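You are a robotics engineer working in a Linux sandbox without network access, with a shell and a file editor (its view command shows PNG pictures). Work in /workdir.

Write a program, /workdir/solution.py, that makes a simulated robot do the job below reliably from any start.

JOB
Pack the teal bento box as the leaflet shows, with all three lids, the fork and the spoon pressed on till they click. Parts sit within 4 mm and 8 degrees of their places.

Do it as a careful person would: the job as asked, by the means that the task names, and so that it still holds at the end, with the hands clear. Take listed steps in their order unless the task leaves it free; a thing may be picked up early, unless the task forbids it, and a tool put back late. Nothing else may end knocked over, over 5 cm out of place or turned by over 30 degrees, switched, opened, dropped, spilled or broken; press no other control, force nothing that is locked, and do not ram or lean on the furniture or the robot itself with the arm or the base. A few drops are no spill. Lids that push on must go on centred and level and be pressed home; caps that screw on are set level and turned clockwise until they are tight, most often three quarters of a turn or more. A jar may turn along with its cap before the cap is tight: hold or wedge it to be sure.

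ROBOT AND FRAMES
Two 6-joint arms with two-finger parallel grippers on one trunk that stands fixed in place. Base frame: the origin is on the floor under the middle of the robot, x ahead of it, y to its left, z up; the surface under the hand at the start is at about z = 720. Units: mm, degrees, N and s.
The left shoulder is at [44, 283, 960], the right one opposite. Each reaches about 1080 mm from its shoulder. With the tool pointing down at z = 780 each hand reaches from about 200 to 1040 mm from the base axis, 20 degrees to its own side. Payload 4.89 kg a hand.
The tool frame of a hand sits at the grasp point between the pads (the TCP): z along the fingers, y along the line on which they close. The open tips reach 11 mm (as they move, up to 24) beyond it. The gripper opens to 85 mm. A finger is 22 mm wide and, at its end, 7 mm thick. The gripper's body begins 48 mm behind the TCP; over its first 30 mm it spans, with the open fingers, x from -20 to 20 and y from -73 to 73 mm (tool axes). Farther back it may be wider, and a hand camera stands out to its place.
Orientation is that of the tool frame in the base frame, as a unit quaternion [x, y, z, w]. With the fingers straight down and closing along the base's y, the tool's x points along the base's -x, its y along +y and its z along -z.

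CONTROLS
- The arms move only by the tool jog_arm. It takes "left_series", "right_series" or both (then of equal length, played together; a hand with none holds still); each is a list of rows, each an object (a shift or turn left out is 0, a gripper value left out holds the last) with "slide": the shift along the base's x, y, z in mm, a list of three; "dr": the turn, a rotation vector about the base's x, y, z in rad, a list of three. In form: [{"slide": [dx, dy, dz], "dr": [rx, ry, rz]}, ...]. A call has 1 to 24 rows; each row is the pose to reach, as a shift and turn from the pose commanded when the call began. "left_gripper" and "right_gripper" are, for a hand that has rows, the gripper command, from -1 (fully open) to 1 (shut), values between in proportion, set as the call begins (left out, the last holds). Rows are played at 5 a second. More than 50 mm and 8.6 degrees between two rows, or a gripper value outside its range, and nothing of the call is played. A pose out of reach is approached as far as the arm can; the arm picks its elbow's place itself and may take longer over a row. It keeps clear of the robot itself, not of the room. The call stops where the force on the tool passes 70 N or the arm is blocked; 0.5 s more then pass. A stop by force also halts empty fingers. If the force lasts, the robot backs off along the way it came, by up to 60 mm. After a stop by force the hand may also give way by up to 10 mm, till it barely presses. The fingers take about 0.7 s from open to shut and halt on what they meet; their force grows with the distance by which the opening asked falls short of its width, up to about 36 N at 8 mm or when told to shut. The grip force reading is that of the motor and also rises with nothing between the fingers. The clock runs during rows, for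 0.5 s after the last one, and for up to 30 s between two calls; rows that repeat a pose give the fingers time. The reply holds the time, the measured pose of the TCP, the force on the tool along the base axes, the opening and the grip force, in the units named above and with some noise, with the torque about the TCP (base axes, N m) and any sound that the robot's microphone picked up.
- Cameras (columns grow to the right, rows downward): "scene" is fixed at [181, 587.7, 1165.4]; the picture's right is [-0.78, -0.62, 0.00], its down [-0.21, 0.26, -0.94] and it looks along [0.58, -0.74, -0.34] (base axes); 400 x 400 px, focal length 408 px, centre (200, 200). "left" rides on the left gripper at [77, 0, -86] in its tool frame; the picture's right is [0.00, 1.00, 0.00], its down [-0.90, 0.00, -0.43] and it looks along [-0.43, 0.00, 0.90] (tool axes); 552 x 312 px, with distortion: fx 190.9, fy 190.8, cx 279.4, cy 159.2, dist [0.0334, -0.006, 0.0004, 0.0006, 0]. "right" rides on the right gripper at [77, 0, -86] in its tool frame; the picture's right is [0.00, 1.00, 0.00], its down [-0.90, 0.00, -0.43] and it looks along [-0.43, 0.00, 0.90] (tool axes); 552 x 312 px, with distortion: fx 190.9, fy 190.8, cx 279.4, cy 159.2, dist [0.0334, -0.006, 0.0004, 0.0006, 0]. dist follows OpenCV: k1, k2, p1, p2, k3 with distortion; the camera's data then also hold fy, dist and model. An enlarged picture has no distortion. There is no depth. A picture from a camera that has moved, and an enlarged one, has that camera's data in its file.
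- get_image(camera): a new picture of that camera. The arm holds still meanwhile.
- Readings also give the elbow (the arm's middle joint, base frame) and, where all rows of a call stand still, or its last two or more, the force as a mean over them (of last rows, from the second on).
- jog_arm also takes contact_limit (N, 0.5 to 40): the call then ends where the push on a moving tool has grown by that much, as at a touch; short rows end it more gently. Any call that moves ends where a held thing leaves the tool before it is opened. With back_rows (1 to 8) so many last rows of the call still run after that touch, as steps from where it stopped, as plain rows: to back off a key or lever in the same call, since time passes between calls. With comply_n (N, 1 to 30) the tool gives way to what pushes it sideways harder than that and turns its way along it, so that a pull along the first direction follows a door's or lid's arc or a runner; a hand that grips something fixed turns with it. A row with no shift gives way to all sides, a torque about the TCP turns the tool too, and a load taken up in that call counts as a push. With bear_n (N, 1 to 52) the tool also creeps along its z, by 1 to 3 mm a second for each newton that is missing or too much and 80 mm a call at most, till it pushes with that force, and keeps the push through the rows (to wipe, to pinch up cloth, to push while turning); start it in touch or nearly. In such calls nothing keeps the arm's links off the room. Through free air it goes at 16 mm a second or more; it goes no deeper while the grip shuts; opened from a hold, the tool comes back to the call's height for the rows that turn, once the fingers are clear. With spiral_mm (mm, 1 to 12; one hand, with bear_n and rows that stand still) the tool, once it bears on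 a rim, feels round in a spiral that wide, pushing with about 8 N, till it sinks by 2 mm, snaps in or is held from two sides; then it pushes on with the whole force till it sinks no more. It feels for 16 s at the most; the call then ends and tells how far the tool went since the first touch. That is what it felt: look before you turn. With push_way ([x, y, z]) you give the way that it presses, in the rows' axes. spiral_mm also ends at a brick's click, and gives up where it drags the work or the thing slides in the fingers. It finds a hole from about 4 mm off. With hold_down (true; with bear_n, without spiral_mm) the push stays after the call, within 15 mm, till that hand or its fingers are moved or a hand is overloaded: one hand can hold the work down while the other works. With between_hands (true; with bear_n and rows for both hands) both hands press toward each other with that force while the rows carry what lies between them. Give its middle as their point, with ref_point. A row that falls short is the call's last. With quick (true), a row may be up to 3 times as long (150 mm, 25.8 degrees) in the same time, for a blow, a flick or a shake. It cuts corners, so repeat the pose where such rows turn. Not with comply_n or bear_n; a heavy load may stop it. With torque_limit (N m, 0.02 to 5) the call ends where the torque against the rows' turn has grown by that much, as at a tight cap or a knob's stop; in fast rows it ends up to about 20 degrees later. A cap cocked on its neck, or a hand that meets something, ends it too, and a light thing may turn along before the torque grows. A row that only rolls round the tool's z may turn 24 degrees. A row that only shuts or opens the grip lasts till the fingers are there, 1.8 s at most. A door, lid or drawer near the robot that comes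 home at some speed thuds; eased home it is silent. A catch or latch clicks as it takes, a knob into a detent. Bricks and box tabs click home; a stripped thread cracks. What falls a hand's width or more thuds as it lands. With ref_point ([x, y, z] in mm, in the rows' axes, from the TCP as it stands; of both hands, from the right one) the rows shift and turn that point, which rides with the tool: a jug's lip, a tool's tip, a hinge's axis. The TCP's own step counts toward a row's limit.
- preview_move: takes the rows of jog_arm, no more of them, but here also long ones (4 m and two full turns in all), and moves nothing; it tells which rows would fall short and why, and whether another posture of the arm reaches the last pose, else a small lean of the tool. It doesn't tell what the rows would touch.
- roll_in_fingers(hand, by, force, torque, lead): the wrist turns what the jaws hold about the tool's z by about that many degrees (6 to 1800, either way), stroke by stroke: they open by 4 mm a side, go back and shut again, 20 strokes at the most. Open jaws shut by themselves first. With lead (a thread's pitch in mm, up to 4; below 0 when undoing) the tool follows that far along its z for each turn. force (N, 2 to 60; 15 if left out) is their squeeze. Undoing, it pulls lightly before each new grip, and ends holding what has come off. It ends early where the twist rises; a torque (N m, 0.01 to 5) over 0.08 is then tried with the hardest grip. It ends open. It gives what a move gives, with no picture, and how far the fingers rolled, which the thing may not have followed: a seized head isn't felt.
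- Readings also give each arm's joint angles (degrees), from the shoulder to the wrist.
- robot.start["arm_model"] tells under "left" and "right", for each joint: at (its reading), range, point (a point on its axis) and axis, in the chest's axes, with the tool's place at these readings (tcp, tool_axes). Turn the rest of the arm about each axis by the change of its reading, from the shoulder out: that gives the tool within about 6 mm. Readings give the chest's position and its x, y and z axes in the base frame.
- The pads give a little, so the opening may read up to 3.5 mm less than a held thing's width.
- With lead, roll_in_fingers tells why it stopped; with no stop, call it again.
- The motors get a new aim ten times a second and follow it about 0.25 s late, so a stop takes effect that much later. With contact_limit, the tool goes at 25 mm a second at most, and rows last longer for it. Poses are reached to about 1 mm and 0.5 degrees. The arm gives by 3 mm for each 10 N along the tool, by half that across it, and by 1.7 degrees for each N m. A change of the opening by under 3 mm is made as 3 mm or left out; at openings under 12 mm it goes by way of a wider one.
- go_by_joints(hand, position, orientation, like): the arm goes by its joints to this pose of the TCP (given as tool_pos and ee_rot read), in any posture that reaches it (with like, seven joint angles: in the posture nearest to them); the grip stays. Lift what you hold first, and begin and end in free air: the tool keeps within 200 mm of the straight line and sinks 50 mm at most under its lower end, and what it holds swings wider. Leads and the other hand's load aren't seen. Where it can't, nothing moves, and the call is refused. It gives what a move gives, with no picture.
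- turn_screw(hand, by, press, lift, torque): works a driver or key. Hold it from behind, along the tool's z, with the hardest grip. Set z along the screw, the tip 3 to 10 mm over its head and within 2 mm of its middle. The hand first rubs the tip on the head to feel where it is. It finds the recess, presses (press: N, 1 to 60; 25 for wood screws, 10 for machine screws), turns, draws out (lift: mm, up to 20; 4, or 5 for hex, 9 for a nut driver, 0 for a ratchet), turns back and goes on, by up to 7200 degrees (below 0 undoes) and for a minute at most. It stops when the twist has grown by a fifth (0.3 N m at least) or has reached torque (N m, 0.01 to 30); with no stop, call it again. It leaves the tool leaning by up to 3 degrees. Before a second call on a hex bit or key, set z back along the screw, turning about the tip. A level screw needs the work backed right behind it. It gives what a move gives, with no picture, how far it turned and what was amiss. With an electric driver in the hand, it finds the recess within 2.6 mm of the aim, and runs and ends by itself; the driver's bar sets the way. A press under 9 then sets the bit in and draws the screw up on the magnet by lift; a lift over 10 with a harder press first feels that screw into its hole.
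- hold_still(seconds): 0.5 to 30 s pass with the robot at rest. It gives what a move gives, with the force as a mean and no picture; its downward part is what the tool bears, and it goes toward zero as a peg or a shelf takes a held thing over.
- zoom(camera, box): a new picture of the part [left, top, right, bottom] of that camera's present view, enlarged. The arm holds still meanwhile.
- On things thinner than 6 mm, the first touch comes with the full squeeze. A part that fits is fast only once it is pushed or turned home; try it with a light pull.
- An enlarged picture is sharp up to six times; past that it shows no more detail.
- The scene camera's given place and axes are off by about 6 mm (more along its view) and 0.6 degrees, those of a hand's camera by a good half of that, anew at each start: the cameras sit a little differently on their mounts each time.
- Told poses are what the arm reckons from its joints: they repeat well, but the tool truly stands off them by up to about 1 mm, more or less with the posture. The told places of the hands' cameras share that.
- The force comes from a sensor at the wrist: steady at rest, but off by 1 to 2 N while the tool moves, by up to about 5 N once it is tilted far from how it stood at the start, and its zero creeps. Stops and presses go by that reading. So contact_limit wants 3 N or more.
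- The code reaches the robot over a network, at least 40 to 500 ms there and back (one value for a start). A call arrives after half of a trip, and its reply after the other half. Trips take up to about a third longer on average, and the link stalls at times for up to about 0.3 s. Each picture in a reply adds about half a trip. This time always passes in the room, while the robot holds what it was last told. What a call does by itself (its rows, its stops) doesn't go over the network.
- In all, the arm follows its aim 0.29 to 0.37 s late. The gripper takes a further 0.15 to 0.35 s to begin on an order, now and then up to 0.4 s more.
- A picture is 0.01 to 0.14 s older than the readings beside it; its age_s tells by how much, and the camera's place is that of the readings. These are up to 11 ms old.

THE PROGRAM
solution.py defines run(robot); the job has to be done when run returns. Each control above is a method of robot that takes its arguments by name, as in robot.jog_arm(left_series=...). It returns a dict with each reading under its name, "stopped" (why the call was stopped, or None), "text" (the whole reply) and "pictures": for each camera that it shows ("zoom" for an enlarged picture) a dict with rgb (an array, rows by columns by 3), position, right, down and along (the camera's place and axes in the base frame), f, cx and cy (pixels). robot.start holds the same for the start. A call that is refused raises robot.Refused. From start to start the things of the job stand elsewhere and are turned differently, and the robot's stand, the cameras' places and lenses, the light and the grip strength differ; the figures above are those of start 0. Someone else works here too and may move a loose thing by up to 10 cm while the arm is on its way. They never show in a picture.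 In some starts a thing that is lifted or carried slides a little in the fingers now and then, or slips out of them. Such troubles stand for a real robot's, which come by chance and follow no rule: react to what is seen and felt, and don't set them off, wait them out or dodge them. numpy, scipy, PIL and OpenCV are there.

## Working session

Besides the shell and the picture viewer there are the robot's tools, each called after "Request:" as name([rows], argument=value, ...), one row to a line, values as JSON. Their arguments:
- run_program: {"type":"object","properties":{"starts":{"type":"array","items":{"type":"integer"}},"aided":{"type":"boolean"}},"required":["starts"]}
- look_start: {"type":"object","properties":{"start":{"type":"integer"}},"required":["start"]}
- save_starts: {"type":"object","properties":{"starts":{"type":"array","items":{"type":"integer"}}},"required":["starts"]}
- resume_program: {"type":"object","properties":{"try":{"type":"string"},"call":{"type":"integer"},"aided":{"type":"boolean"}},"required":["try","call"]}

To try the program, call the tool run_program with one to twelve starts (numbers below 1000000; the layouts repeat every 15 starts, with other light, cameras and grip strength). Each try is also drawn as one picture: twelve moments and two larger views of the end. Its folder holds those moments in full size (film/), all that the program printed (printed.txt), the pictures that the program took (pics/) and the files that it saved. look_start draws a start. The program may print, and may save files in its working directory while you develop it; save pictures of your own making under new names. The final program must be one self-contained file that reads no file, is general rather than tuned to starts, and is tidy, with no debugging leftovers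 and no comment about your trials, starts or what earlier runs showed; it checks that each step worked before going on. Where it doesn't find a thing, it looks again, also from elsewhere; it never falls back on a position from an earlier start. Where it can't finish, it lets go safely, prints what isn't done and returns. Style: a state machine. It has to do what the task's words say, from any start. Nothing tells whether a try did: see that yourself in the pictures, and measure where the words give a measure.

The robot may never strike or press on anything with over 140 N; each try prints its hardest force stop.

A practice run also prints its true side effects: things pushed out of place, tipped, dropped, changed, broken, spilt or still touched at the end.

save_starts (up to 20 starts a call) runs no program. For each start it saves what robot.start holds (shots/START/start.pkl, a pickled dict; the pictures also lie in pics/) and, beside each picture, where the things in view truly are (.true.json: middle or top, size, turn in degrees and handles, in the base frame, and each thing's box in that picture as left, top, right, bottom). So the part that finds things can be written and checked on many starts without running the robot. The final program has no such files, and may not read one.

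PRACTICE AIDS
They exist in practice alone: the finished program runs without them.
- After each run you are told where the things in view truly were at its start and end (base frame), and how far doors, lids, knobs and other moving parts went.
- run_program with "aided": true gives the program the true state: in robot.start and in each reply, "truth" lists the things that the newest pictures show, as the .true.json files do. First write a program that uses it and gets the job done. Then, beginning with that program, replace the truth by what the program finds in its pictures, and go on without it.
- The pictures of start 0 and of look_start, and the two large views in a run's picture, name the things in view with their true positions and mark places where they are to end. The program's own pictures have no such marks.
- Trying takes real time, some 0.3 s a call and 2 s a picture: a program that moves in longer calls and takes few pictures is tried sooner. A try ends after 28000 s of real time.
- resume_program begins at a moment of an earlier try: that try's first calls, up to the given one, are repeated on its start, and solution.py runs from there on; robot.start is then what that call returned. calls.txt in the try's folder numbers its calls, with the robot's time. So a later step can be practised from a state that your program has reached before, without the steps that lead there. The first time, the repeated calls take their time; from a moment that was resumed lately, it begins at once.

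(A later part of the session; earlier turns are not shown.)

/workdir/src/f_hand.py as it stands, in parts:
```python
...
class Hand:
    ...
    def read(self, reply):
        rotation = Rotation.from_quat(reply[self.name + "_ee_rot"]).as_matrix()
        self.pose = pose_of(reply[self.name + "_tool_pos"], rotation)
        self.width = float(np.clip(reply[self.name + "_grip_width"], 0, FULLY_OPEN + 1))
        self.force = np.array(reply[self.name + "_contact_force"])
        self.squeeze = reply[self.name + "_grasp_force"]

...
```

Request:
run_program(starts=[44,59,152,111,39,40,42,37,41,54,126,167], aided=true)

```text
start 44: the program ran to its end; ended at 990 s after 502 calls; force stops 0; side effects: none; picture: runs/024_start44/film.png
truly, at the start (base frame, mm): green box divider middle [817.0, 415.0, 747.0], turned -90.0 degrees; green box divider middle [817.0, 380.0, 747.0], turned -90.0 degrees; tofu spread pot middle [939.0, 293.0, 739.0], turned -23.0 degrees; pepper spread pot middle [877.0, 215.0, 743.0], turned -90.0 degrees; green broccoli cup middle [797.0, 310.0, 747.0], turned -90.0 degrees; yellow carrot cup middle [797.0, 215.0, 747.0], turned -90.0 degrees; pinwheel wrap middle [717.0, 310.0, 742.0], turned -90.0 degrees; pinwheel wrap middle [704.0, 224.0, 742.0], turned -30.0 degrees; red food pick middle [565.0, 86.0, 726.0], turned -169.0 degrees; blue ice pack middle [604.0, -73.0, 738.0], turned -44.0 degrees; purple pot lid middle [650.0, 343.0, 734.0], turned -103.0 degrees; purple pot lid middle [615.0, 207.0, 734.0], turned 37.0 degrees; green bento lid middle [829.0, -260.0, 746.0], turned -90.0 degrees; orange lunch fork middle [697.0, -256.0, 741.0], turned -90.0 degrees; pink lunch spoon middle [637.0,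 -256.0, 741.0], turned -90.0 degrees; red pusher middle [692.0, 590.0, 763.0], turned -90.0 degrees
truly, at the end (base frame, mm): green box divider middle [798.0, 57.0, 751.0], turned -90.0 degrees; green box divider middle [799.0, -17.0, 751.0], turned -90.0 degrees; tofu spread pot middle [762.0, -55.0, 747.0], turned -79.0 degrees; pepper spread pot middle [837.0, -56.0, 747.0], turned -128.0 degrees; green broccoli cup middle [762.0, 19.0, 751.0], turned -46.0 degrees; yellow carrot cup middle [835.0, 19.0, 751.0], turned -134.0 degrees; pinwheel wrap middle [761.0, 94.0, 746.0], turned -147.0 degrees; pinwheel wrap middle [835.0, 95.0, 746.0], turned 26.0 degrees; red food pick middle [834.0, 95.0, 755.0], turned -133.0 degrees; blue ice pack middle [847.0, 20.0, 791.0], turned -90.0 degrees; purple pot lid middle [837.0, -56.0, 760.0], turned -170.0 degrees; purple pot lid middle [762.0, -55.0, 760.0], turned -100.0 degrees; green bento lid middle [798.0, 19.0, 789.0], turned -90.0 degrees; orange lunch fork middle [766.0, 18.0, 791.0], turned -90.0 degrees; pink lunch spoon middle [734.0, 17.0, 791.0], turned -90.0 degrees; black sign middle [618.0, -565.0, 762.0], turned -90.0 degrees
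Trouble: stopped in row 7 (left hand): the held thing left the tool; the commanded pose is now the measured one
Trouble: stopped in row 16 (left hand): the held thing left the tool; the commanded pose is now the measured one
The box is packed.

start 59: the program ran to its end; ended at 958 s after 444 calls; force stops 0; side effects: none; picture: runs/024_start59/film.png
truly, at the start (base frame, mm): green box divider middle [817.0, 415.0, 747.0], turned -90.0 degrees; green box divider middle [817.0, 380.0, 747.0], turned -90.0 degrees; tofu spread pot middle [939.0, 293.0, 739.0], turned -23.0 degrees; pepper spread pot middle [877.0, 215.0, 743.0], turned -90.0 degrees; green broccoli cup middle [797.0, 310.0, 747.0], turned -90.0 degrees; yellow carrot cup middle [797.0, 215.0, 747.0], turned -90.0 degrees; pinwheel wrap middle [717.0, 310.0, 742.0], turned -90.0 degrees; pinwheel wrap middle [704.0, 224.0, 742.0], turned -30.0 degrees; red food pick middle [565.0, 86.0, 726.0], turned -169.0 degrees; blue ice pack middle [604.0, -73.0, 738.0], turned -44.0 degrees; purple pot lid middle [650.0, 343.0, 734.0], turned -103.0 degrees; purple pot lid middle [615.0, 207.0, 734.0], turned 37.0 degrees; green bento lid middle [829.0, -260.0, 746.0], turned -90.0 degrees; orange lunch fork middle [697.0, -256.0, 741.0], turned -90.0 degrees; pink lunch spoon middle [637.0, -256.0, 741.0], turned -90.0 degrees; white prep board middle [757.0, 20.0, 736.0], turned -90.0 degrees
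truly, at the end (base frame, mm): green box divider middle [798.0, 56.0, 751.0], turned -90.0 degrees; green box divider middle [798.0, -18.0, 751.0], turned -90.0 degrees; tofu spread pot middle [761.0, -55.0, 747.0], turned -91.0 degrees; pepper spread pot middle [836.0, -56.0, 747.0], turned -135.0 degrees; green broccoli cup middle [761.0, 20.0, 751.0], turned -41.0 degrees; yellow carrot cup middle [835.0, 20.0, 751.0], turned -37.0 degrees; pinwheel wrap middle [761.0, 95.0, 746.0], turned -139.0 degrees; pinwheel wrap middle [834.0, 95.0, 746.0], turned 24.0 degrees; red food pick middle [834.0, 95.0, 755.0], turned -137.0 degrees; blue ice pack middle [847.0, 20.0, 791.0], turned -90.0 degrees; purple pot lid middle [761.0, -55.0, 760.0], turned -159.0 degrees; purple pot lid middle [836.0, -56.0, 760.0], turned 97.0 degrees; green bento lid middle [798.0, 20.0, 789.0], turned -90.0 degrees; orange lunch fork middle [766.0, 19.0, 791.0], turned -90.0 degrees; pink lunch spoon middle [734.0, 18.0, 791.0], turned -90.0 degrees; black sign middle [618.0, -565.0, 762.0], turned -90.0 degrees
The box is packed.

start 152: the program ran to its end; ended at 1180 s after 575 calls; force stops 0; side effects: none; picture: runs/024_start152/film.png
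truly, at the start (base frame, mm): green box divider middle [817.0, 365.0, 747.0], turned -90.0 degrees; green box divider middle [817.0, 330.0, 747.0], turned -90.0 degrees; tofu spread pot middle [714.0, 245.0, 743.0], turned -101.0 degrees; pepper spread pot middle [909.0, 161.0, 743.0], turned -14.0 degrees; green broccoli cup middle [835.0, 238.0, 747.0], turned -147.0 degrees; yellow carrot cup middle [797.0, 165.0, 747.0], turned -90.0 degrees; pinwheel wrap middle [611.0, 295.0, 742.0], turned -12.0 degrees; red food pick middle [706.0, 318.0, 735.0], turned 95.0 degrees; pinwheel wrap middle [706.0, 128.0, 742.0], turned -155.0 degrees; red food pick middle [778.0, -164.0, 735.0], turned 107.0 degrees; blue ice pack middle [607.0, -122.0, 738.0], turned 71.0 degrees; purple pot lid middle [914.0, 252.0, 734.0], turned 177.0 degrees; purple pot lid middle [609.0, 108.0, 734.0], turned 92.0 degrees; green bento lid middle [848.0, -373.0, 746.0], turned 95.0 degrees; orange lunch fork middle [697.0, -306.0, 741.0], turned -90.0 degrees; pink lunch spoon middle [637.0, -306.0, 741.0], turned -90.0 degrees
truly, at the end (base frame, mm): green box divider middle [798.0, 7.0, 751.0], turned -90.0 degrees; green box divider middle [799.0, -67.0, 751.0], turned -90.0 degrees; tofu spread pot middle [762.0, -105.0, 747.0], turned -155.0 degrees; pepper spread pot middle [837.0, -105.0, 747.0], turned -77.0 degrees; green broccoli cup middle [761.0, -30.0, 751.0], turned 162.0 degrees; yellow carrot cup middle [835.0, -30.0, 751.0], turned -133.0 degrees; pinwheel wrap middle [761.0, 46.0, 746.0], turned -56.0 degrees; red food pick middle [834.0, 45.0, 755.0], turned 103.0 degrees; pinwheel wrap middle [834.0, 45.0, 746.0], turned -63.0 degrees; blue ice pack middle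 [847.0, -30.0, 791.0], turned 90.0 degrees; purple pot lid middle [762.0, -105.0, 760.0], turned -176.0 degrees; purple pot lid middle [837.0, -105.0, 760.0], turned 179.0 degrees; green bento lid middle [799.0, -30.0, 789.0], turned -90.0 degrees; orange lunch fork middle [767.0, -31.0, 791.0], turned -90.0 degrees; pink lunch spoon middle [735.0, -31.0, 791.0], turned -90.0 degrees; black sign middle [618.0, -615.0, 762.0], turned -90.0 degrees
Trouble: the fingers did not close on the pick
Trouble: stopped in row 19 (right hand): the held thing left the tool; the commanded pose is now the measured one
Trouble: stopped in row 17 (left hand): the held thing left the tool; the commanded pose is now the measured one
The box is packed.

start 111: the program ran to its end; ended at 1149 s after 503 calls; force stops 0; side effects: none; picture: runs/024_start111/film.png
truly, at the start (base frame, mm): green box divider middle [917.0, 215.0, 747.0], turned -90.0 degrees; green box divider middle [917.0, 180.0, 747.0], turned -90.0 degrees; tofu spread pot middle [675.0, 141.0, 739.0], turned -138.0 degrees; pepper spread pot middle [817.0, -4.0, 743.0], turned 139.0 degrees; green broccoli cup middle [882.0, 75.0, 747.0], turned -76.0 degrees; yellow carrot cup middle [763.0, 193.0, 747.0], turned 20.0 degrees; pinwheel wrap middle [893.0, -12.0, 742.0], turned -22.0 degrees; red food pick middle [919.0, -321.0, 735.0], turned 115.0 degrees; pinwheel wrap middle [702.0, -138.0, 742.0], turned -95.0 degrees; red food pick middle [753.0, 102.0, 735.0], turned 10.0 degrees; blue ice pack middle [746.0, -270.0, 738.0], turned -54.0 degrees; purple pot lid middle [998.0, 39.0, 734.0], turned 92.0 degrees; purple pot lid middle [678.0, -23.0, 731.0], turned -84.0 degrees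; green bento lid middle [924.0, -518.0, 746.0], turned -99.0 degrees; orange lunch fork middle [797.0, -456.0, 741.0], turned -90.0 degrees; pink lunch spoon middle [737.0, -456.0, 741.0], turned -90.0 degrees
truly, at the end (base frame, mm): green box divider middle [898.0, -142.0, 751.0], turned -90.0 degrees; green box divider middle [899.0, -216.0, 751.0], turned -90.0 degrees; tofu spread pot middle [863.0, -254.0, 747.0], turned 137.0 degrees; pepper spread pot middle [937.0, -254.0, 747.0], turned 67.0 degrees; green broccoli cup middle [861.0, -179.0, 751.0], turned 34.0 degrees; yellow carrot cup middle [935.0, -178.0, 751.0], turned 32.0 degrees; pinwheel wrap middle [935.0, -105.0, 746.0], turned 57.0 degrees; pinwheel wrap middle [861.0, -105.0, 746.0], turned -36.0 degrees; red food pick middle [935.0, -104.0, 755.0], turned 106.0 degrees; blue ice pack middle [948.0, -178.0, 791.0], turned 91.0 degrees; purple pot lid middle [863.0, -254.0, 760.0], turned -16.0 degrees; purple pot lid middle [937.0, -254.0, 760.0], turned 28.0 degrees; green bento lid middle [899.0, -179.0, 789.0], turned -90.0 degrees; orange lunch fork middle [867.0, -180.0, 791.0], turned -90.0 degrees; pink lunch spoon middle [835.0, -181.0, 791.0], turned -90.0 degrees
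Trouble: the pot lid did not enter its seat
The box is packed.

start 39: the program ran to its end; ended at 1338 s after 608 calls; force stops 0; side effects: none; picture: runs/024_start39/film.png
truly, at the start (base frame, mm): green box divider middle [917.0, 365.0, 747.0], turned -90.0 degrees; green box divider middle [917.0, 330.0, 747.0], turned -90.0 degrees; tofu spread pot middle [1015.0, 264.0, 743.0], turned -62.0 degrees; pepper spread pot middle [1001.0, 178.0, 743.0], turned 75.0 degrees; green broccoli cup middle [897.0, 260.0, 747.0], turned -90.0 degrees; pinwheel wrap middle [817.0, 260.0, 742.0], turned -90.0 degrees; red food pick middle [692.0, 144.0, 735.0], turned 82.0 degrees; pinwheel wrap middle [825.0, 148.0, 742.0], turned -137.0 degrees; red food pick middle [693.0, 97.0, 735.0], turned 102.0 degrees; blue ice pack middle [696.0, -21.0, 738.0], turned -98.0 degrees; purple pot lid middle [743.0, 269.0, 734.0], turned -104.0 degrees; purple pot lid middle [800.0, 397.0, 732.0], turned 94.0 degrees; green bento lid middle [970.0, -387.0, 746.0], turned -34.0 degrees; orange lunch fork middle [797.0, -306.0, 741.0], turned -90.0 degrees; pink lunch spoon middle [737.0, -306.0, 741.0], turned -90.0 degrees; red pusher middle [792.0, 540.0, 763.0], turned -90.0 degrees
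truly, at the end (base frame, mm): green box divider middle [898.0, -66.0, 751.0], turned -90.0 degrees; green box divider middle [899.0, 8.0, 751.0], turned -90.0 degrees; tofu spread pot middle [862.0, -105.0, 747.0], turned -80.0 degrees; pepper spread pot middle [936.0, -104.0, 747.0], turned 19.0 degrees; green broccoli cup middle [861.0, -29.0, 751.0], turned -154.0 degrees; pinwheel wrap middle [861.0, 46.0, 746.0], turned -31.0 degrees; red food pick middle [861.0, 46.0, 755.0], turned 59.0 degrees; red food pick middle [936.0, 46.0, 755.0], turned 108.0 degrees; blue ice pack middle [947.0, -29.0, 790.0], turned -91.0 degrees; purple pot lid middle [936.0, -104.0, 760.0], turned 124.0 degrees; purple pot lid middle [862.0, -105.0, 760.0], turned -1.0 degrees; green bento lid middle [898.0, -29.0, 788.0], turned -90.0 degrees; orange lunch fork middle [866.0, -30.0, 790.0], turned -90.0 degrees; pink lunch spoon middle [834.0, -30.0, 790.0], turned -90.0 degrees; black sign middle [718.0, -615.0, 762.0], turned -90.0 degrees; sign foot middle [717.0, -615.0, 731.0], turned -90.0 degrees
Trouble: stopped in row 5 (left hand): the held thing left the tool; the commanded pose is now the measured one
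Trouble: the big lid did not enter its seat
Trouble: stopped in row 5 (right hand): the held thing left the tool; the commanded pose is now the measured one
The box is packed.

start 40: the program ran to its end; ended at 1045 s after 506 calls; force stops 0; side effects: none; picture: runs/024_start40/film.png
truly, at the start (base frame, mm): green box divider middle [867.0, 365.0, 747.0], turned -90.0 degrees; green box divider middle [867.0, 330.0, 747.0], turned -90.0 degrees; tofu spread pot middle [969.0, 266.0, 743.0], turned -18.0 degrees; pepper spread pot middle [923.0, 178.0, 743.0], turned 37.0 degrees; green broccoli cup middle [756.0, 205.0, 747.0], turned -81.0 degrees; yellow carrot cup middle [847.0, 210.0, 747.0], turned 176.0 degrees; pinwheel wrap middle [752.0, 354.0, 742.0], turned -110.0 degrees; red food pick middle [655.0, 292.0, 735.0], turned 77.0 degrees; pinwheel wrap middle [631.0, -93.0, 739.0], turned 61.0 degrees; red food pick middle [705.0, -117.0, 735.0], turned -25.0 degrees; blue ice pack middle [834.0, -209.0, 738.0], turned 173.0 degrees; purple pot lid middle [643.0, 45.0, 734.0], turned 20.0 degrees; purple pot lid middle [647.0, 147.0, 734.0], turned 46.0 degrees; green bento lid middle [942.0, -378.0, 745.0], turned -159.0 degrees; orange lunch fork middle [747.0, -306.0, 741.0], turned -90.0 degrees; pink lunch spoon middle [687.0, -306.0, 741.0], turned -90.0 degrees
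truly, at the end (base frame, mm): green box divider middle [849.0, 8.0, 751.0], turned -90.0 degrees; green box divider middle [849.0, -66.0, 751.0], turned -90.0 degrees; tofu spread pot middle [812.0, -104.0, 747.0], turned -32.0 degrees; pepper spread pot middle [886.0, -103.0, 747.0], turned 78.0 degrees; green broccoli cup middle [811.0, -29.0, 751.0], turned -133.0 degrees; yellow carrot cup middle [884.0, -29.0, 751.0], turned 113.0 degrees; pinwheel wrap middle [884.0, 46.0, 746.0], turned -162.0 degrees; red food pick middle [884.0, 46.0, 755.0], turned 111.0 degrees; pinwheel wrap middle [811.0, 46.0, 746.0], turned 99.0 degrees; red food pick middle [810.0, 46.0, 755.0], turned 77.0 degrees; blue ice pack middle [897.0, -30.0, 791.0], turned 90.0 degrees; purple pot lid middle [886.0, -103.0, 760.0], turned -41.0 degrees; purple pot lid middle [812.0, -104.0, 760.0], turned -153.0 degrees; green bento lid middle [848.0, -29.0, 789.0], turned -90.0 degrees; orange lunch fork middle [816.0, -30.0, 791.0], turned -90.0 degrees; pink lunch spoon middle [784.0, -30.0, 791.0], turned -90.0 degrees
Trouble: stopped in row 5 (right hand): the held thing left the tool; the commanded pose is now the measured one
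Trouble: stopped in row 4 (right hand): the held thing left the tool; the commanded pose is now the measured one
The box is packed.

start 42: the program ran to its end; ended at 889 s after 451 calls; force stops 0; side effects: none; picture: runs/024_start42/film.png
truly, at the start (base frame, mm): green box divider middle [817.0, 365.0, 747.0], turned -90.0 degrees; green box divider middle [817.0, 330.0, 747.0], turned -90.0 degrees; tofu spread pot middle [910.0, 241.0, 743.0], turned 163.0 degrees; pepper spread pot middle [877.0, 165.0, 743.0], turned -90.0 degrees; green broccoli cup middle [837.0, 266.0, 747.0], turned -8.0 degrees; yellow carrot cup middle [728.0, 152.0, 747.0], turned -179.0 degrees; pinwheel wrap middle [708.0, 274.0, 742.0], turned 127.0 degrees; red food pick middle [782.0, 190.0, 735.0], turned 89.0 degrees; pinwheel wrap middle [598.0, 24.0, 742.0], turned 26.0 degrees; red food pick middle [696.0, -130.0, 735.0], turned -179.0 degrees; blue ice pack middle [605.0, -126.0, 738.0], turned 82.0 degrees; purple pot lid middle [666.0, 371.0, 734.0], turned 32.0 degrees; purple pot lid middle [590.0, 135.0, 734.0], turned 24.0 degrees; green bento lid middle [829.0, -310.0, 746.0], turned -90.0 degrees; orange lunch fork middle [697.0, -306.0, 741.0], turned -90.0 degrees; pink lunch spoon middle [637.0, -306.0, 741.0], turned -90.0 degrees
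truly, at the end (base frame, mm): green box divider middle [799.0, 7.0, 751.0], turned -90.0 degrees; green box divider middle [799.0, -67.0, 751.0], turned -90.0 degrees; tofu spread pot middle [762.0, -106.0, 747.0], turned 168.0 degrees; pepper spread pot middle [836.0, -105.0, 747.0], turned -130.0 degrees; green broccoli cup middle [761.0, -29.0, 751.0], turned 44.0 degrees; yellow carrot cup middle [835.0, -30.0, 751.0], turned -155.0 degrees; pinwheel wrap middle [761.0, 45.0, 746.0], turned 76.0 degrees; red food pick middle [834.0, 45.0, 755.0], turned 72.0 degrees; pinwheel wrap middle [835.0, 45.0, 746.0], turned 90.0 degrees; red food pick middle [760.0, 45.0, 755.0], turned 75.0 degrees; blue ice pack middle [847.0, -30.0, 791.0], turned 90.0 degrees; purple pot lid middle [762.0, -106.0, 760.0], turned -31.0 degrees; purple pot lid middle [836.0, -105.0, 760.0], turned 146.0 degrees; green bento lid middle [798.0, -30.0, 789.0], turned -90.0 degrees; orange lunch fork middle [766.0, -31.0, 791.0], turned -90.0 degrees; pink lunch spoon middle [734.0, -31.0, 791.0], turned -90.0 degrees
The box is packed.

start 37: the program ran to its end; ended at 1027 s after 505 calls; force stops 0; side effects: none; picture: runs/024_start37/film.png
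truly, at the start (base frame, mm): green box divider middle [917.0, 265.0, 747.0], turned -90.0 degrees; green box divider middle [917.0, 230.0, 747.0], turned -90.0 degrees; tofu spread pot middle [1007.0, 170.0, 743.0], turned 73.0 degrees; pepper spread pot middle [977.0, 65.0, 743.0], turned -90.0 degrees; green broccoli cup middle [877.0, 168.0, 747.0], turned 50.0 degrees; yellow carrot cup middle [899.0, 31.0, 747.0], turned -143.0 degrees; pinwheel wrap middle [746.0, 223.0, 742.0], turned -94.0 degrees; red food pick middle [698.0, 55.0, 735.0], turned 62.0 degrees; pinwheel wrap middle [786.0, 41.0, 742.0], turned -46.0 degrees; red food pick middle [692.0, -20.0, 735.0], turned -103.0 degrees; blue ice pack middle [740.0, -266.0, 738.0], turned -111.0 degrees; purple pot lid middle [782.0, 142.0, 734.0], turned -65.0 degrees; purple pot lid middle [681.0, -81.0, 731.0], turned 1.0 degrees; green bento lid middle [929.0, -410.0, 746.0], turned -90.0 degrees; orange lunch fork middle [797.0, -406.0, 741.0], turned -90.0 degrees; pink lunch spoon middle [737.0, -406.0, 741.0], turned -90.0 degrees
truly, at the end (base frame, mm): green box divider middle [898.0, -91.0, 751.0], turned -90.0 degrees; green box divider middle [900.0, -165.0, 751.0], turned -90.0 degrees; tofu spread pot middle [863.0, -203.0, 747.0], turned 9.0 degrees; pepper spread pot middle [937.0, -202.0, 747.0], turned -170.0 degrees; green broccoli cup middle [862.0, -129.0, 751.0], turned 137.0 degrees; yellow carrot cup middle [936.0, -130.0, 751.0], turned -116.0 degrees; pinwheel wrap middle [935.0, -54.0, 746.0], turned -58.0 degrees; red food pick middle [861.0, -55.0, 755.0], turned 78.0 degrees; pinwheel wrap middle [861.0, -55.0, 746.0], turned -123.0 degrees; red food pick middle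 [934.0, -54.0, 755.0], turned -16.0 degrees; blue ice pack middle [948.0, -129.0, 790.0], turned -90.0 degrees; purple pot lid middle [863.0, -203.0, 760.0], turned -4.0 degrees; purple pot lid middle [937.0, -202.0, 760.0], turned -158.0 degrees; green bento lid middle [899.0, -129.0, 788.0], turned -90.0 degrees; orange lunch fork middle [867.0, -130.0, 790.0], turned -90.0 degrees; pink lunch spoon middle [835.0, -130.0, 790.0], turned -90.0 degrees
The box is packed.

start 41: the program ran to its end; ended at 907 s after 460 calls; force stops 0; side effects: none; picture: runs/024_start41/film.png
truly, at the start (base frame, mm): green box divider middle [917.0, 315.0, 747.0], turned -90.0 degrees; green box divider middle [917.0, 280.0, 747.0], turned -90.0 degrees; tofu spread pot middle [1004.0, 158.0, 743.0], turned 121.0 degrees; pepper spread pot middle [886.0, 100.0, 743.0], turned 19.0 degrees; green broccoli cup middle [909.0, 228.0, 747.0], turned 92.0 degrees; yellow carrot cup middle [738.0, 244.0, 747.0], turned -11.0 degrees; pinwheel wrap middle [811.0, 173.0, 742.0], turned 2.0 degrees; red food pick middle [774.0, 302.0, 735.0], turned -114.0 degrees; pinwheel wrap middle [678.0, -38.0, 738.0], turned 98.0 degrees; red food pick middle [836.0, -220.0, 735.0], turned -162.0 degrees; blue ice pack middle [723.0, -140.0, 738.0], turned 17.0 degrees; purple pot lid middle [737.0, 165.0, 734.0], turned 90.0 degrees; purple pot lid middle [747.0, 36.0, 734.0], turned -61.0 degrees; green bento lid middle [929.0, -360.0, 746.0], turned -90.0 degrees; orange lunch fork middle [797.0, -356.0, 741.0], turned -90.0 degrees; pink lunch spoon middle [737.0, -356.0, 741.0], turned -90.0 degrees
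truly, at the end (base frame, mm): green box divider middle [899.0, -118.0, 751.0], turned -90.0 degrees; green box divider middle [899.0, -44.0, 751.0], turned -90.0 degrees; tofu spread pot middle [863.0, -156.0, 747.0], turned 130.0 degrees; pepper spread pot middle [936.0, -156.0, 747.0], turned -39.0 degrees; green broccoli cup middle [861.0, -81.0, 751.0], turned 41.0 degrees; yellow carrot cup middle [935.0, -81.0, 751.0], turned -5.0 degrees; pinwheel wrap middle [934.0, -6.0, 746.0], turned -3.0 degrees; red food pick middle [933.0, -6.0, 755.0], turned 74.0 degrees; pinwheel wrap middle [861.0, -6.0, 746.0], turned 75.0 degrees; blue ice pack middle [948.0, -82.0, 791.0], turned 89.0 degrees; purple pot lid middle [936.0, -156.0, 760.0], turned 84.0 degrees; purple pot lid middle [863.0, -156.0, 760.0], turned 103.0 degrees; green bento lid middle [898.0, -81.0, 789.0], turned -90.0 degrees; orange lunch fork middle [866.0, -82.0, 791.0], turned -90.0 degrees; pink lunch spoon middle [834.0, -82.0, 791.0], turned -90.0 degrees; black sign middle [718.0, -665.0, 762.0], turned -90.0 degrees
The box is packed.

start 54: the program ran to its end; ended at 1126 s after 531 calls; force stops 0; side effects: none; picture: runs/024_start54/film.png
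truly, at the start (base frame, mm): green box divider middle [917.0, 365.0, 747.0], turned -90.0 degrees; green box divider middle [917.0, 330.0, 747.0], turned -90.0 degrees; tofu spread pot middle [1015.0, 264.0, 743.0], turned -62.0 degrees; pepper spread pot middle [1001.0, 178.0, 743.0], turned 75.0 degrees; green broccoli cup middle [897.0, 260.0, 747.0], turned -90.0 degrees; yellow carrot cup middle [908.0, 144.0, 747.0], turned -161.0 degrees; pinwheel wrap middle [817.0, 260.0, 742.0], turned -90.0 degrees; red food pick middle [692.0, 144.0, 735.0], turned 82.0 degrees; pinwheel wrap middle [825.0, 148.0, 742.0], turned -137.0 degrees; red food pick middle [693.0, 97.0, 735.0], turned 102.0 degrees; blue ice pack middle [696.0, -21.0, 738.0], turned -98.0 degrees; purple pot lid middle [743.0, 269.0, 734.0], turned -104.0 degrees; purple pot lid middle [800.0, 397.0, 732.0], turned 94.0 degrees; green bento lid middle [970.0, -387.0, 746.0], turned -34.0 degrees; orange lunch fork middle [797.0, -306.0, 741.0], turned -90.0 degrees; pink lunch spoon middle [737.0, -306.0, 741.0], turned -90.0 degrees
truly, at the end (base frame, mm): green box divider middle [898.0, -67.0, 751.0], turned -90.0 degrees; green box divider middle [898.0, 6.0, 751.0], turned -90.0 degrees; tofu spread pot middle [861.0, -106.0, 747.0], turned -74.0 degrees; pepper spread pot middle [936.0, -106.0, 747.0], turned 34.0 degrees; green broccoli cup middle [860.0, -31.0, 751.0], turned -174.0 degrees; pinwheel wrap middle [861.0, 45.0, 746.0], turned -42.0 degrees; red food pick middle [862.0, 46.0, 755.0], turned 74.0 degrees; red food pick middle [933.0, 45.0, 755.0], turned 103.0 degrees; blue ice pack middle [947.0, -31.0, 790.0], turned -90.0 degrees; purple pot lid middle [936.0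, -106.0, 760.0], turned -114.0 degrees; purple pot lid middle [861.0, -106.0, 760.0], turned -45.0 degrees; green bento lid middle [898.0, -31.0, 788.0], turned -90.0 degrees; orange lunch fork middle [866.0, -32.0, 790.0], turned -90.0 degrees; pink lunch spoon middle [834.0, -32.0, 790.0], turned -90.0 degrees; black sign middle [718.0, -615.0, 762.0], turned -90.0 degrees; sign foot middle [717.0, -615.0, 731.0], turned -90.0 degrees
Trouble: the spoon did not enter its seat
Trouble: the spoon did not enter its seat
Trouble: the spoon did not enter its seat
Trouble: the spoon did not enter its seat
The box is packed.

start 126: the program ran to its end; ended at 1327 s after 628 calls; force stops 0; side effects: none; picture: runs/024_start126/film.png
truly, at the start (base frame, mm): green box divider middle [917.0, 215.0, 747.0], turned -90.0 degrees; green box divider middle [917.0, 180.0, 747.0], turned -90.0 degrees; tofu spread pot middle [675.0, 141.0, 739.0], turned -138.0 degrees; pepper spread pot middle [817.0, -4.0, 743.0], turned 139.0 degrees; green broccoli cup middle [882.0, 75.0, 747.0], turned -76.0 degrees; yellow carrot cup middle [763.0, 193.0, 747.0], turned 20.0 degrees; pinwheel wrap middle [893.0, -12.0, 742.0], turned -22.0 degrees; red food pick middle [919.0, -321.0, 735.0], turned 115.0 degrees; pinwheel wrap middle [702.0, -138.0, 742.0], turned -95.0 degrees; red food pick middle [753.0, 102.0, 735.0], turned 10.0 degrees; blue ice pack middle [746.0, -270.0, 738.0], turned -54.0 degrees; purple pot lid middle [998.0, 39.0, 734.0], turned 92.0 degrees; purple pot lid middle [678.0, -23.0, 731.0], turned -84.0 degrees; green bento lid middle [924.0, -518.0, 746.0], turned -99.0 degrees; orange lunch fork middle [797.0, -456.0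, 741.0], turned -90.0 degrees; pink lunch spoon middle [737.0, -456.0, 741.0], turned -90.0 degrees
truly, at the end (base frame, mm): green box divider middle [899.0, -142.0, 751.0], turned -90.0 degrees; green box divider middle [901.0, -216.0, 751.0], turned -90.0 degrees; tofu spread pot middle [864.0, -254.0, 747.0], turned -132.0 degrees; pepper spread pot middle [938.0, -254.0, 747.0], turned 169.0 degrees; green broccoli cup middle [862.0, -180.0, 751.0], turned 15.0 degrees; yellow carrot cup middle [936.0, -179.0, 751.0], turned 38.0 degrees; pinwheel wrap middle [936.0, -105.0, 746.0], turned 34.0 degrees; pinwheel wrap middle [861.0, -104.0, 746.0], turned -42.0 degrees; red food pick middle [936.0, -105.0, 755.0], turned 106.0 degrees; blue ice pack middle [948.0, -179.0, 790.0], turned 90.0 degrees; purple pot lid middle [864.0, -254.0, 761.0], turned 108.0 degrees; purple pot lid middle [938.0, -254.0, 760.0], turned 95.0 degrees; green bento lid middle [900.0, -179.0, 788.0], turned -90.0 degrees; orange lunch fork middle [868.0, -180.0, 790.0], turned -90.0 degrees; pink lunch spoon middle [836.0, -180.0, 790.0], turned -90.0 degrees
Trouble: the fingers did not close on the pick
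The box is packed.

start 167: the program ran to its end; ended at 1053 s after 538 calls; force stops 0; side effects: none; picture: runs/024_start167/film.png
truly, at the start (base frame, mm): green box divider middle [817.0, 365.0, 747.0], turned -90.0 degrees; green box divider middle [817.0, 330.0, 747.0], turned -90.0 degrees; tofu spread pot middle [714.0, 245.0, 743.0], turned -101.0 degrees; pepper spread pot middle [909.0, 161.0, 743.0], turned -14.0 degrees; green broccoli cup middle [835.0, 238.0, 747.0], turned -147.0 degrees; yellow carrot cup middle [797.0, 165.0, 747.0], turned -90.0 degrees; pinwheel wrap middle [611.0, 295.0, 742.0], turned -12.0 degrees; red food pick middle [706.0, 318.0, 735.0], turned 95.0 degrees; pinwheel wrap middle [706.0, 128.0, 742.0], turned -155.0 degrees; red food pick middle [778.0, -164.0, 735.0], turned 107.0 degrees; blue ice pack middle [607.0, -122.0, 738.0], turned 71.0 degrees; purple pot lid middle [914.0, 252.0, 734.0], turned 177.0 degrees; purple pot lid middle [609.0, 108.0, 734.0], turned 92.0 degrees; green bento lid middle [848.0, -373.0, 746.0], turned 95.0 degrees; orange lunch fork middle [697.0, -306.0, 741.0], turned -90.0 degrees; pink lunch spoon middle [637.0, -306.0, 741.0], turned -90.0 degrees
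truly, at the end (base frame, mm): green box divider middle [799.0, 7.0, 751.0], turned -90.0 degrees; green box divider middle [798.0, -66.0, 751.0], turned -90.0 degrees; tofu spread pot middle [762.0, -104.0, 747.0], turned -146.0 degrees; green broccoli cup middle [760.0, -29.0, 751.0], turned 168.0 degrees; yellow carrot cup middle [835.0, -30.0, 751.0], turned -137.0 degrees; pinwheel wrap middle [760.0, 46.0, 746.0], turned 42.0 degrees; red food pick middle [836.0, 46.0, 755.0], turned -106.0 degrees; pinwheel wrap middle [836.0, 46.0, 746.0], turned -175.0 degrees; blue ice pack middle [847.0, -31.0, 790.0], turned 90.0 degrees; purple pot lid middle [762.0, -104.0, 760.0], turned -164.0 degrees; purple pot lid middle [836.0, -104.0, 760.0], turned 52.0 degrees; green bento lid middle [798.0, -29.0, 788.0], turned -90.0 degrees; orange lunch fork middle [766.0, -30.0, 790.0], turned -90.0 degrees; pink lunch spoon middle [734.0, -31.0, 790.0], turned -90.0 degrees; black sign middle [618.0, -615.0, 762.0], turned -90.0 degrees; red pusher middle [692.0, 540.0, 763.0], turned -90.0 degrees
Trouble: the pick has slid too far in the fingers
Trouble: the pick has slid too far in the fingers
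Trouble: the pick has slid too far in the fingers
Trouble: the fingers did not close on the pick
The box is packed.
```

```bash
cd /workdir && cp -r src dev/src_024; cat > dev/audit.py <<'E'
import sys,re,glob
for d in sorted(glob.glob('/workdir/runs/%s_*'%sys.argv[1])):
    L=open(d+'/log.txt').read().split('\n'); out=[]; step=None; snaps={}; tries={}; worst=(0,'')
    for l in L:
        m=re.search(r'===== (.*) try (\d+)',l)
        if m: step=m[1]; tries[step]=tries.get(step,0)+1
        if 'heard' in l and ('snap' in l or 'click' in l): snaps[step]=snaps.get(step,0)+len(re.findall('snap|click',l))
        if '!!' in l: out.append(l.split()[0]+':'+re.sub(r".*Blocked\(.|.\)$|the |stopped in row \d+ |; the comm.*|\(\w+ hand\): ",'',l).replace('did not enter its seat','miss').replace('held thing left tool','DROP')[:32])
        m=re.search(r'judged (.*) \[(.*)\] True',l)
        if m:
            e=[float(x) for x in m[2].split()]
            if max(e[0],abs(e[1]),e[2]/2)>2.4: out.append(l.split()[0]+':judged %s %s'%(m[1],e))
    n=lambda w:sum(1 for l in L if re.match(r' *\d+ %s$'%w,l))
    print(d.split('start')[-1],L[-2].split()[0],'snaps',''.join(str(snaps.pop(k,0)) for k in("pepper pot's lid","tofu pot's lid",'big lid','fork','spoon')),snaps or '','sv%d ex%d in%d ho%d mr%d pa%d'%tuple(map(n,('survey','examine','inspect','hand_over','make_room','put_aside'))),{k:v for k,v in tries.items() if v>1+('pick' in k)} or '',' | '.join(out))
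E
python dev/audit.py 024
```

```text
111 501 snaps 11111  sv2 ex1 in5 ho0 mr1 pa0 {"pepper pot's lid": 2, "tofu pot's lid": 2} 214:pot lid miss
126 626 snaps 11111  sv3 ex4 in6 ho0 mr1 pa0 {"tofu pot's lid": 2, "front wrap's pick": 3, 'fork': 3} 311:fingers did not close on pick | 556:judged big lid [2.0, -2.5, 0.1]
152 573 snaps 11111  sv5 ex4 in5 ho0 mr0 pa0 {'carrot cup': 2, "front wrap's pick": 5} 302:fingers did not close on pick | 351:DROP | 391:DROP
167 536 snaps 11111  sv2 ex2 in4 ho0 mr0 pa1 {"tofu pot's lid": 2, "back wrap's pick": 3, "front wrap's pick": 3} 261:pick has slid too far in fingers | 265:pick has slid too far in fingers | 269:pick has slid too far in fingers | 342:fingers did not close on pick
37 503 snaps 11111  sv2 ex3 in2 ho0 mr0 pa0 {'tofu pot': 2, 'carrot cup': 2} 435:judged ice pack [3.1, 0.0, 0.0]
39 606 snaps 11111  sv4 ex4 in6 ho0 mr0 pa0 {"pepper pot's lid": 3, 'carrot cup': 2, 'big lid': 2, 'ice pack': 2} 232:DROP | 437:big lid miss | 490:DROP
40 504 snaps 11111  sv3 ex2 in4 ho0 mr0 pa0 {'big lid': 2, 'ice pack': 2} 317:DROP | 382:DROP
41 458 snaps 11111  sv1 ex0 in3 ho0 mr0 pa0 {'tofu pot': 2} 
42 449 snaps 11111  sv2 ex1 in2 ho0 mr1 pa0  
44 500 snaps 11111  sv3 ex2 in4 ho0 mr0 pa0 {'pepper pot': 2, 'back wrap': 2} 250:DROP | 297:DROP
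54 529 snaps 11111  sv1 ex0 in3 ho0 mr0 pa0 {"pepper pot's lid": 2, 'big lid': 2} 429:spoon miss | 448:spoon miss | 467:spoon miss | 486:spoon miss | 519:judged spoon [2.7, 1.6, 0.2]
59 442 snaps 11111  sv2 ex1 in2 ho0 mr0 pa0 {'tofu pot': 2, "tofu pot's lid": 2} 
```

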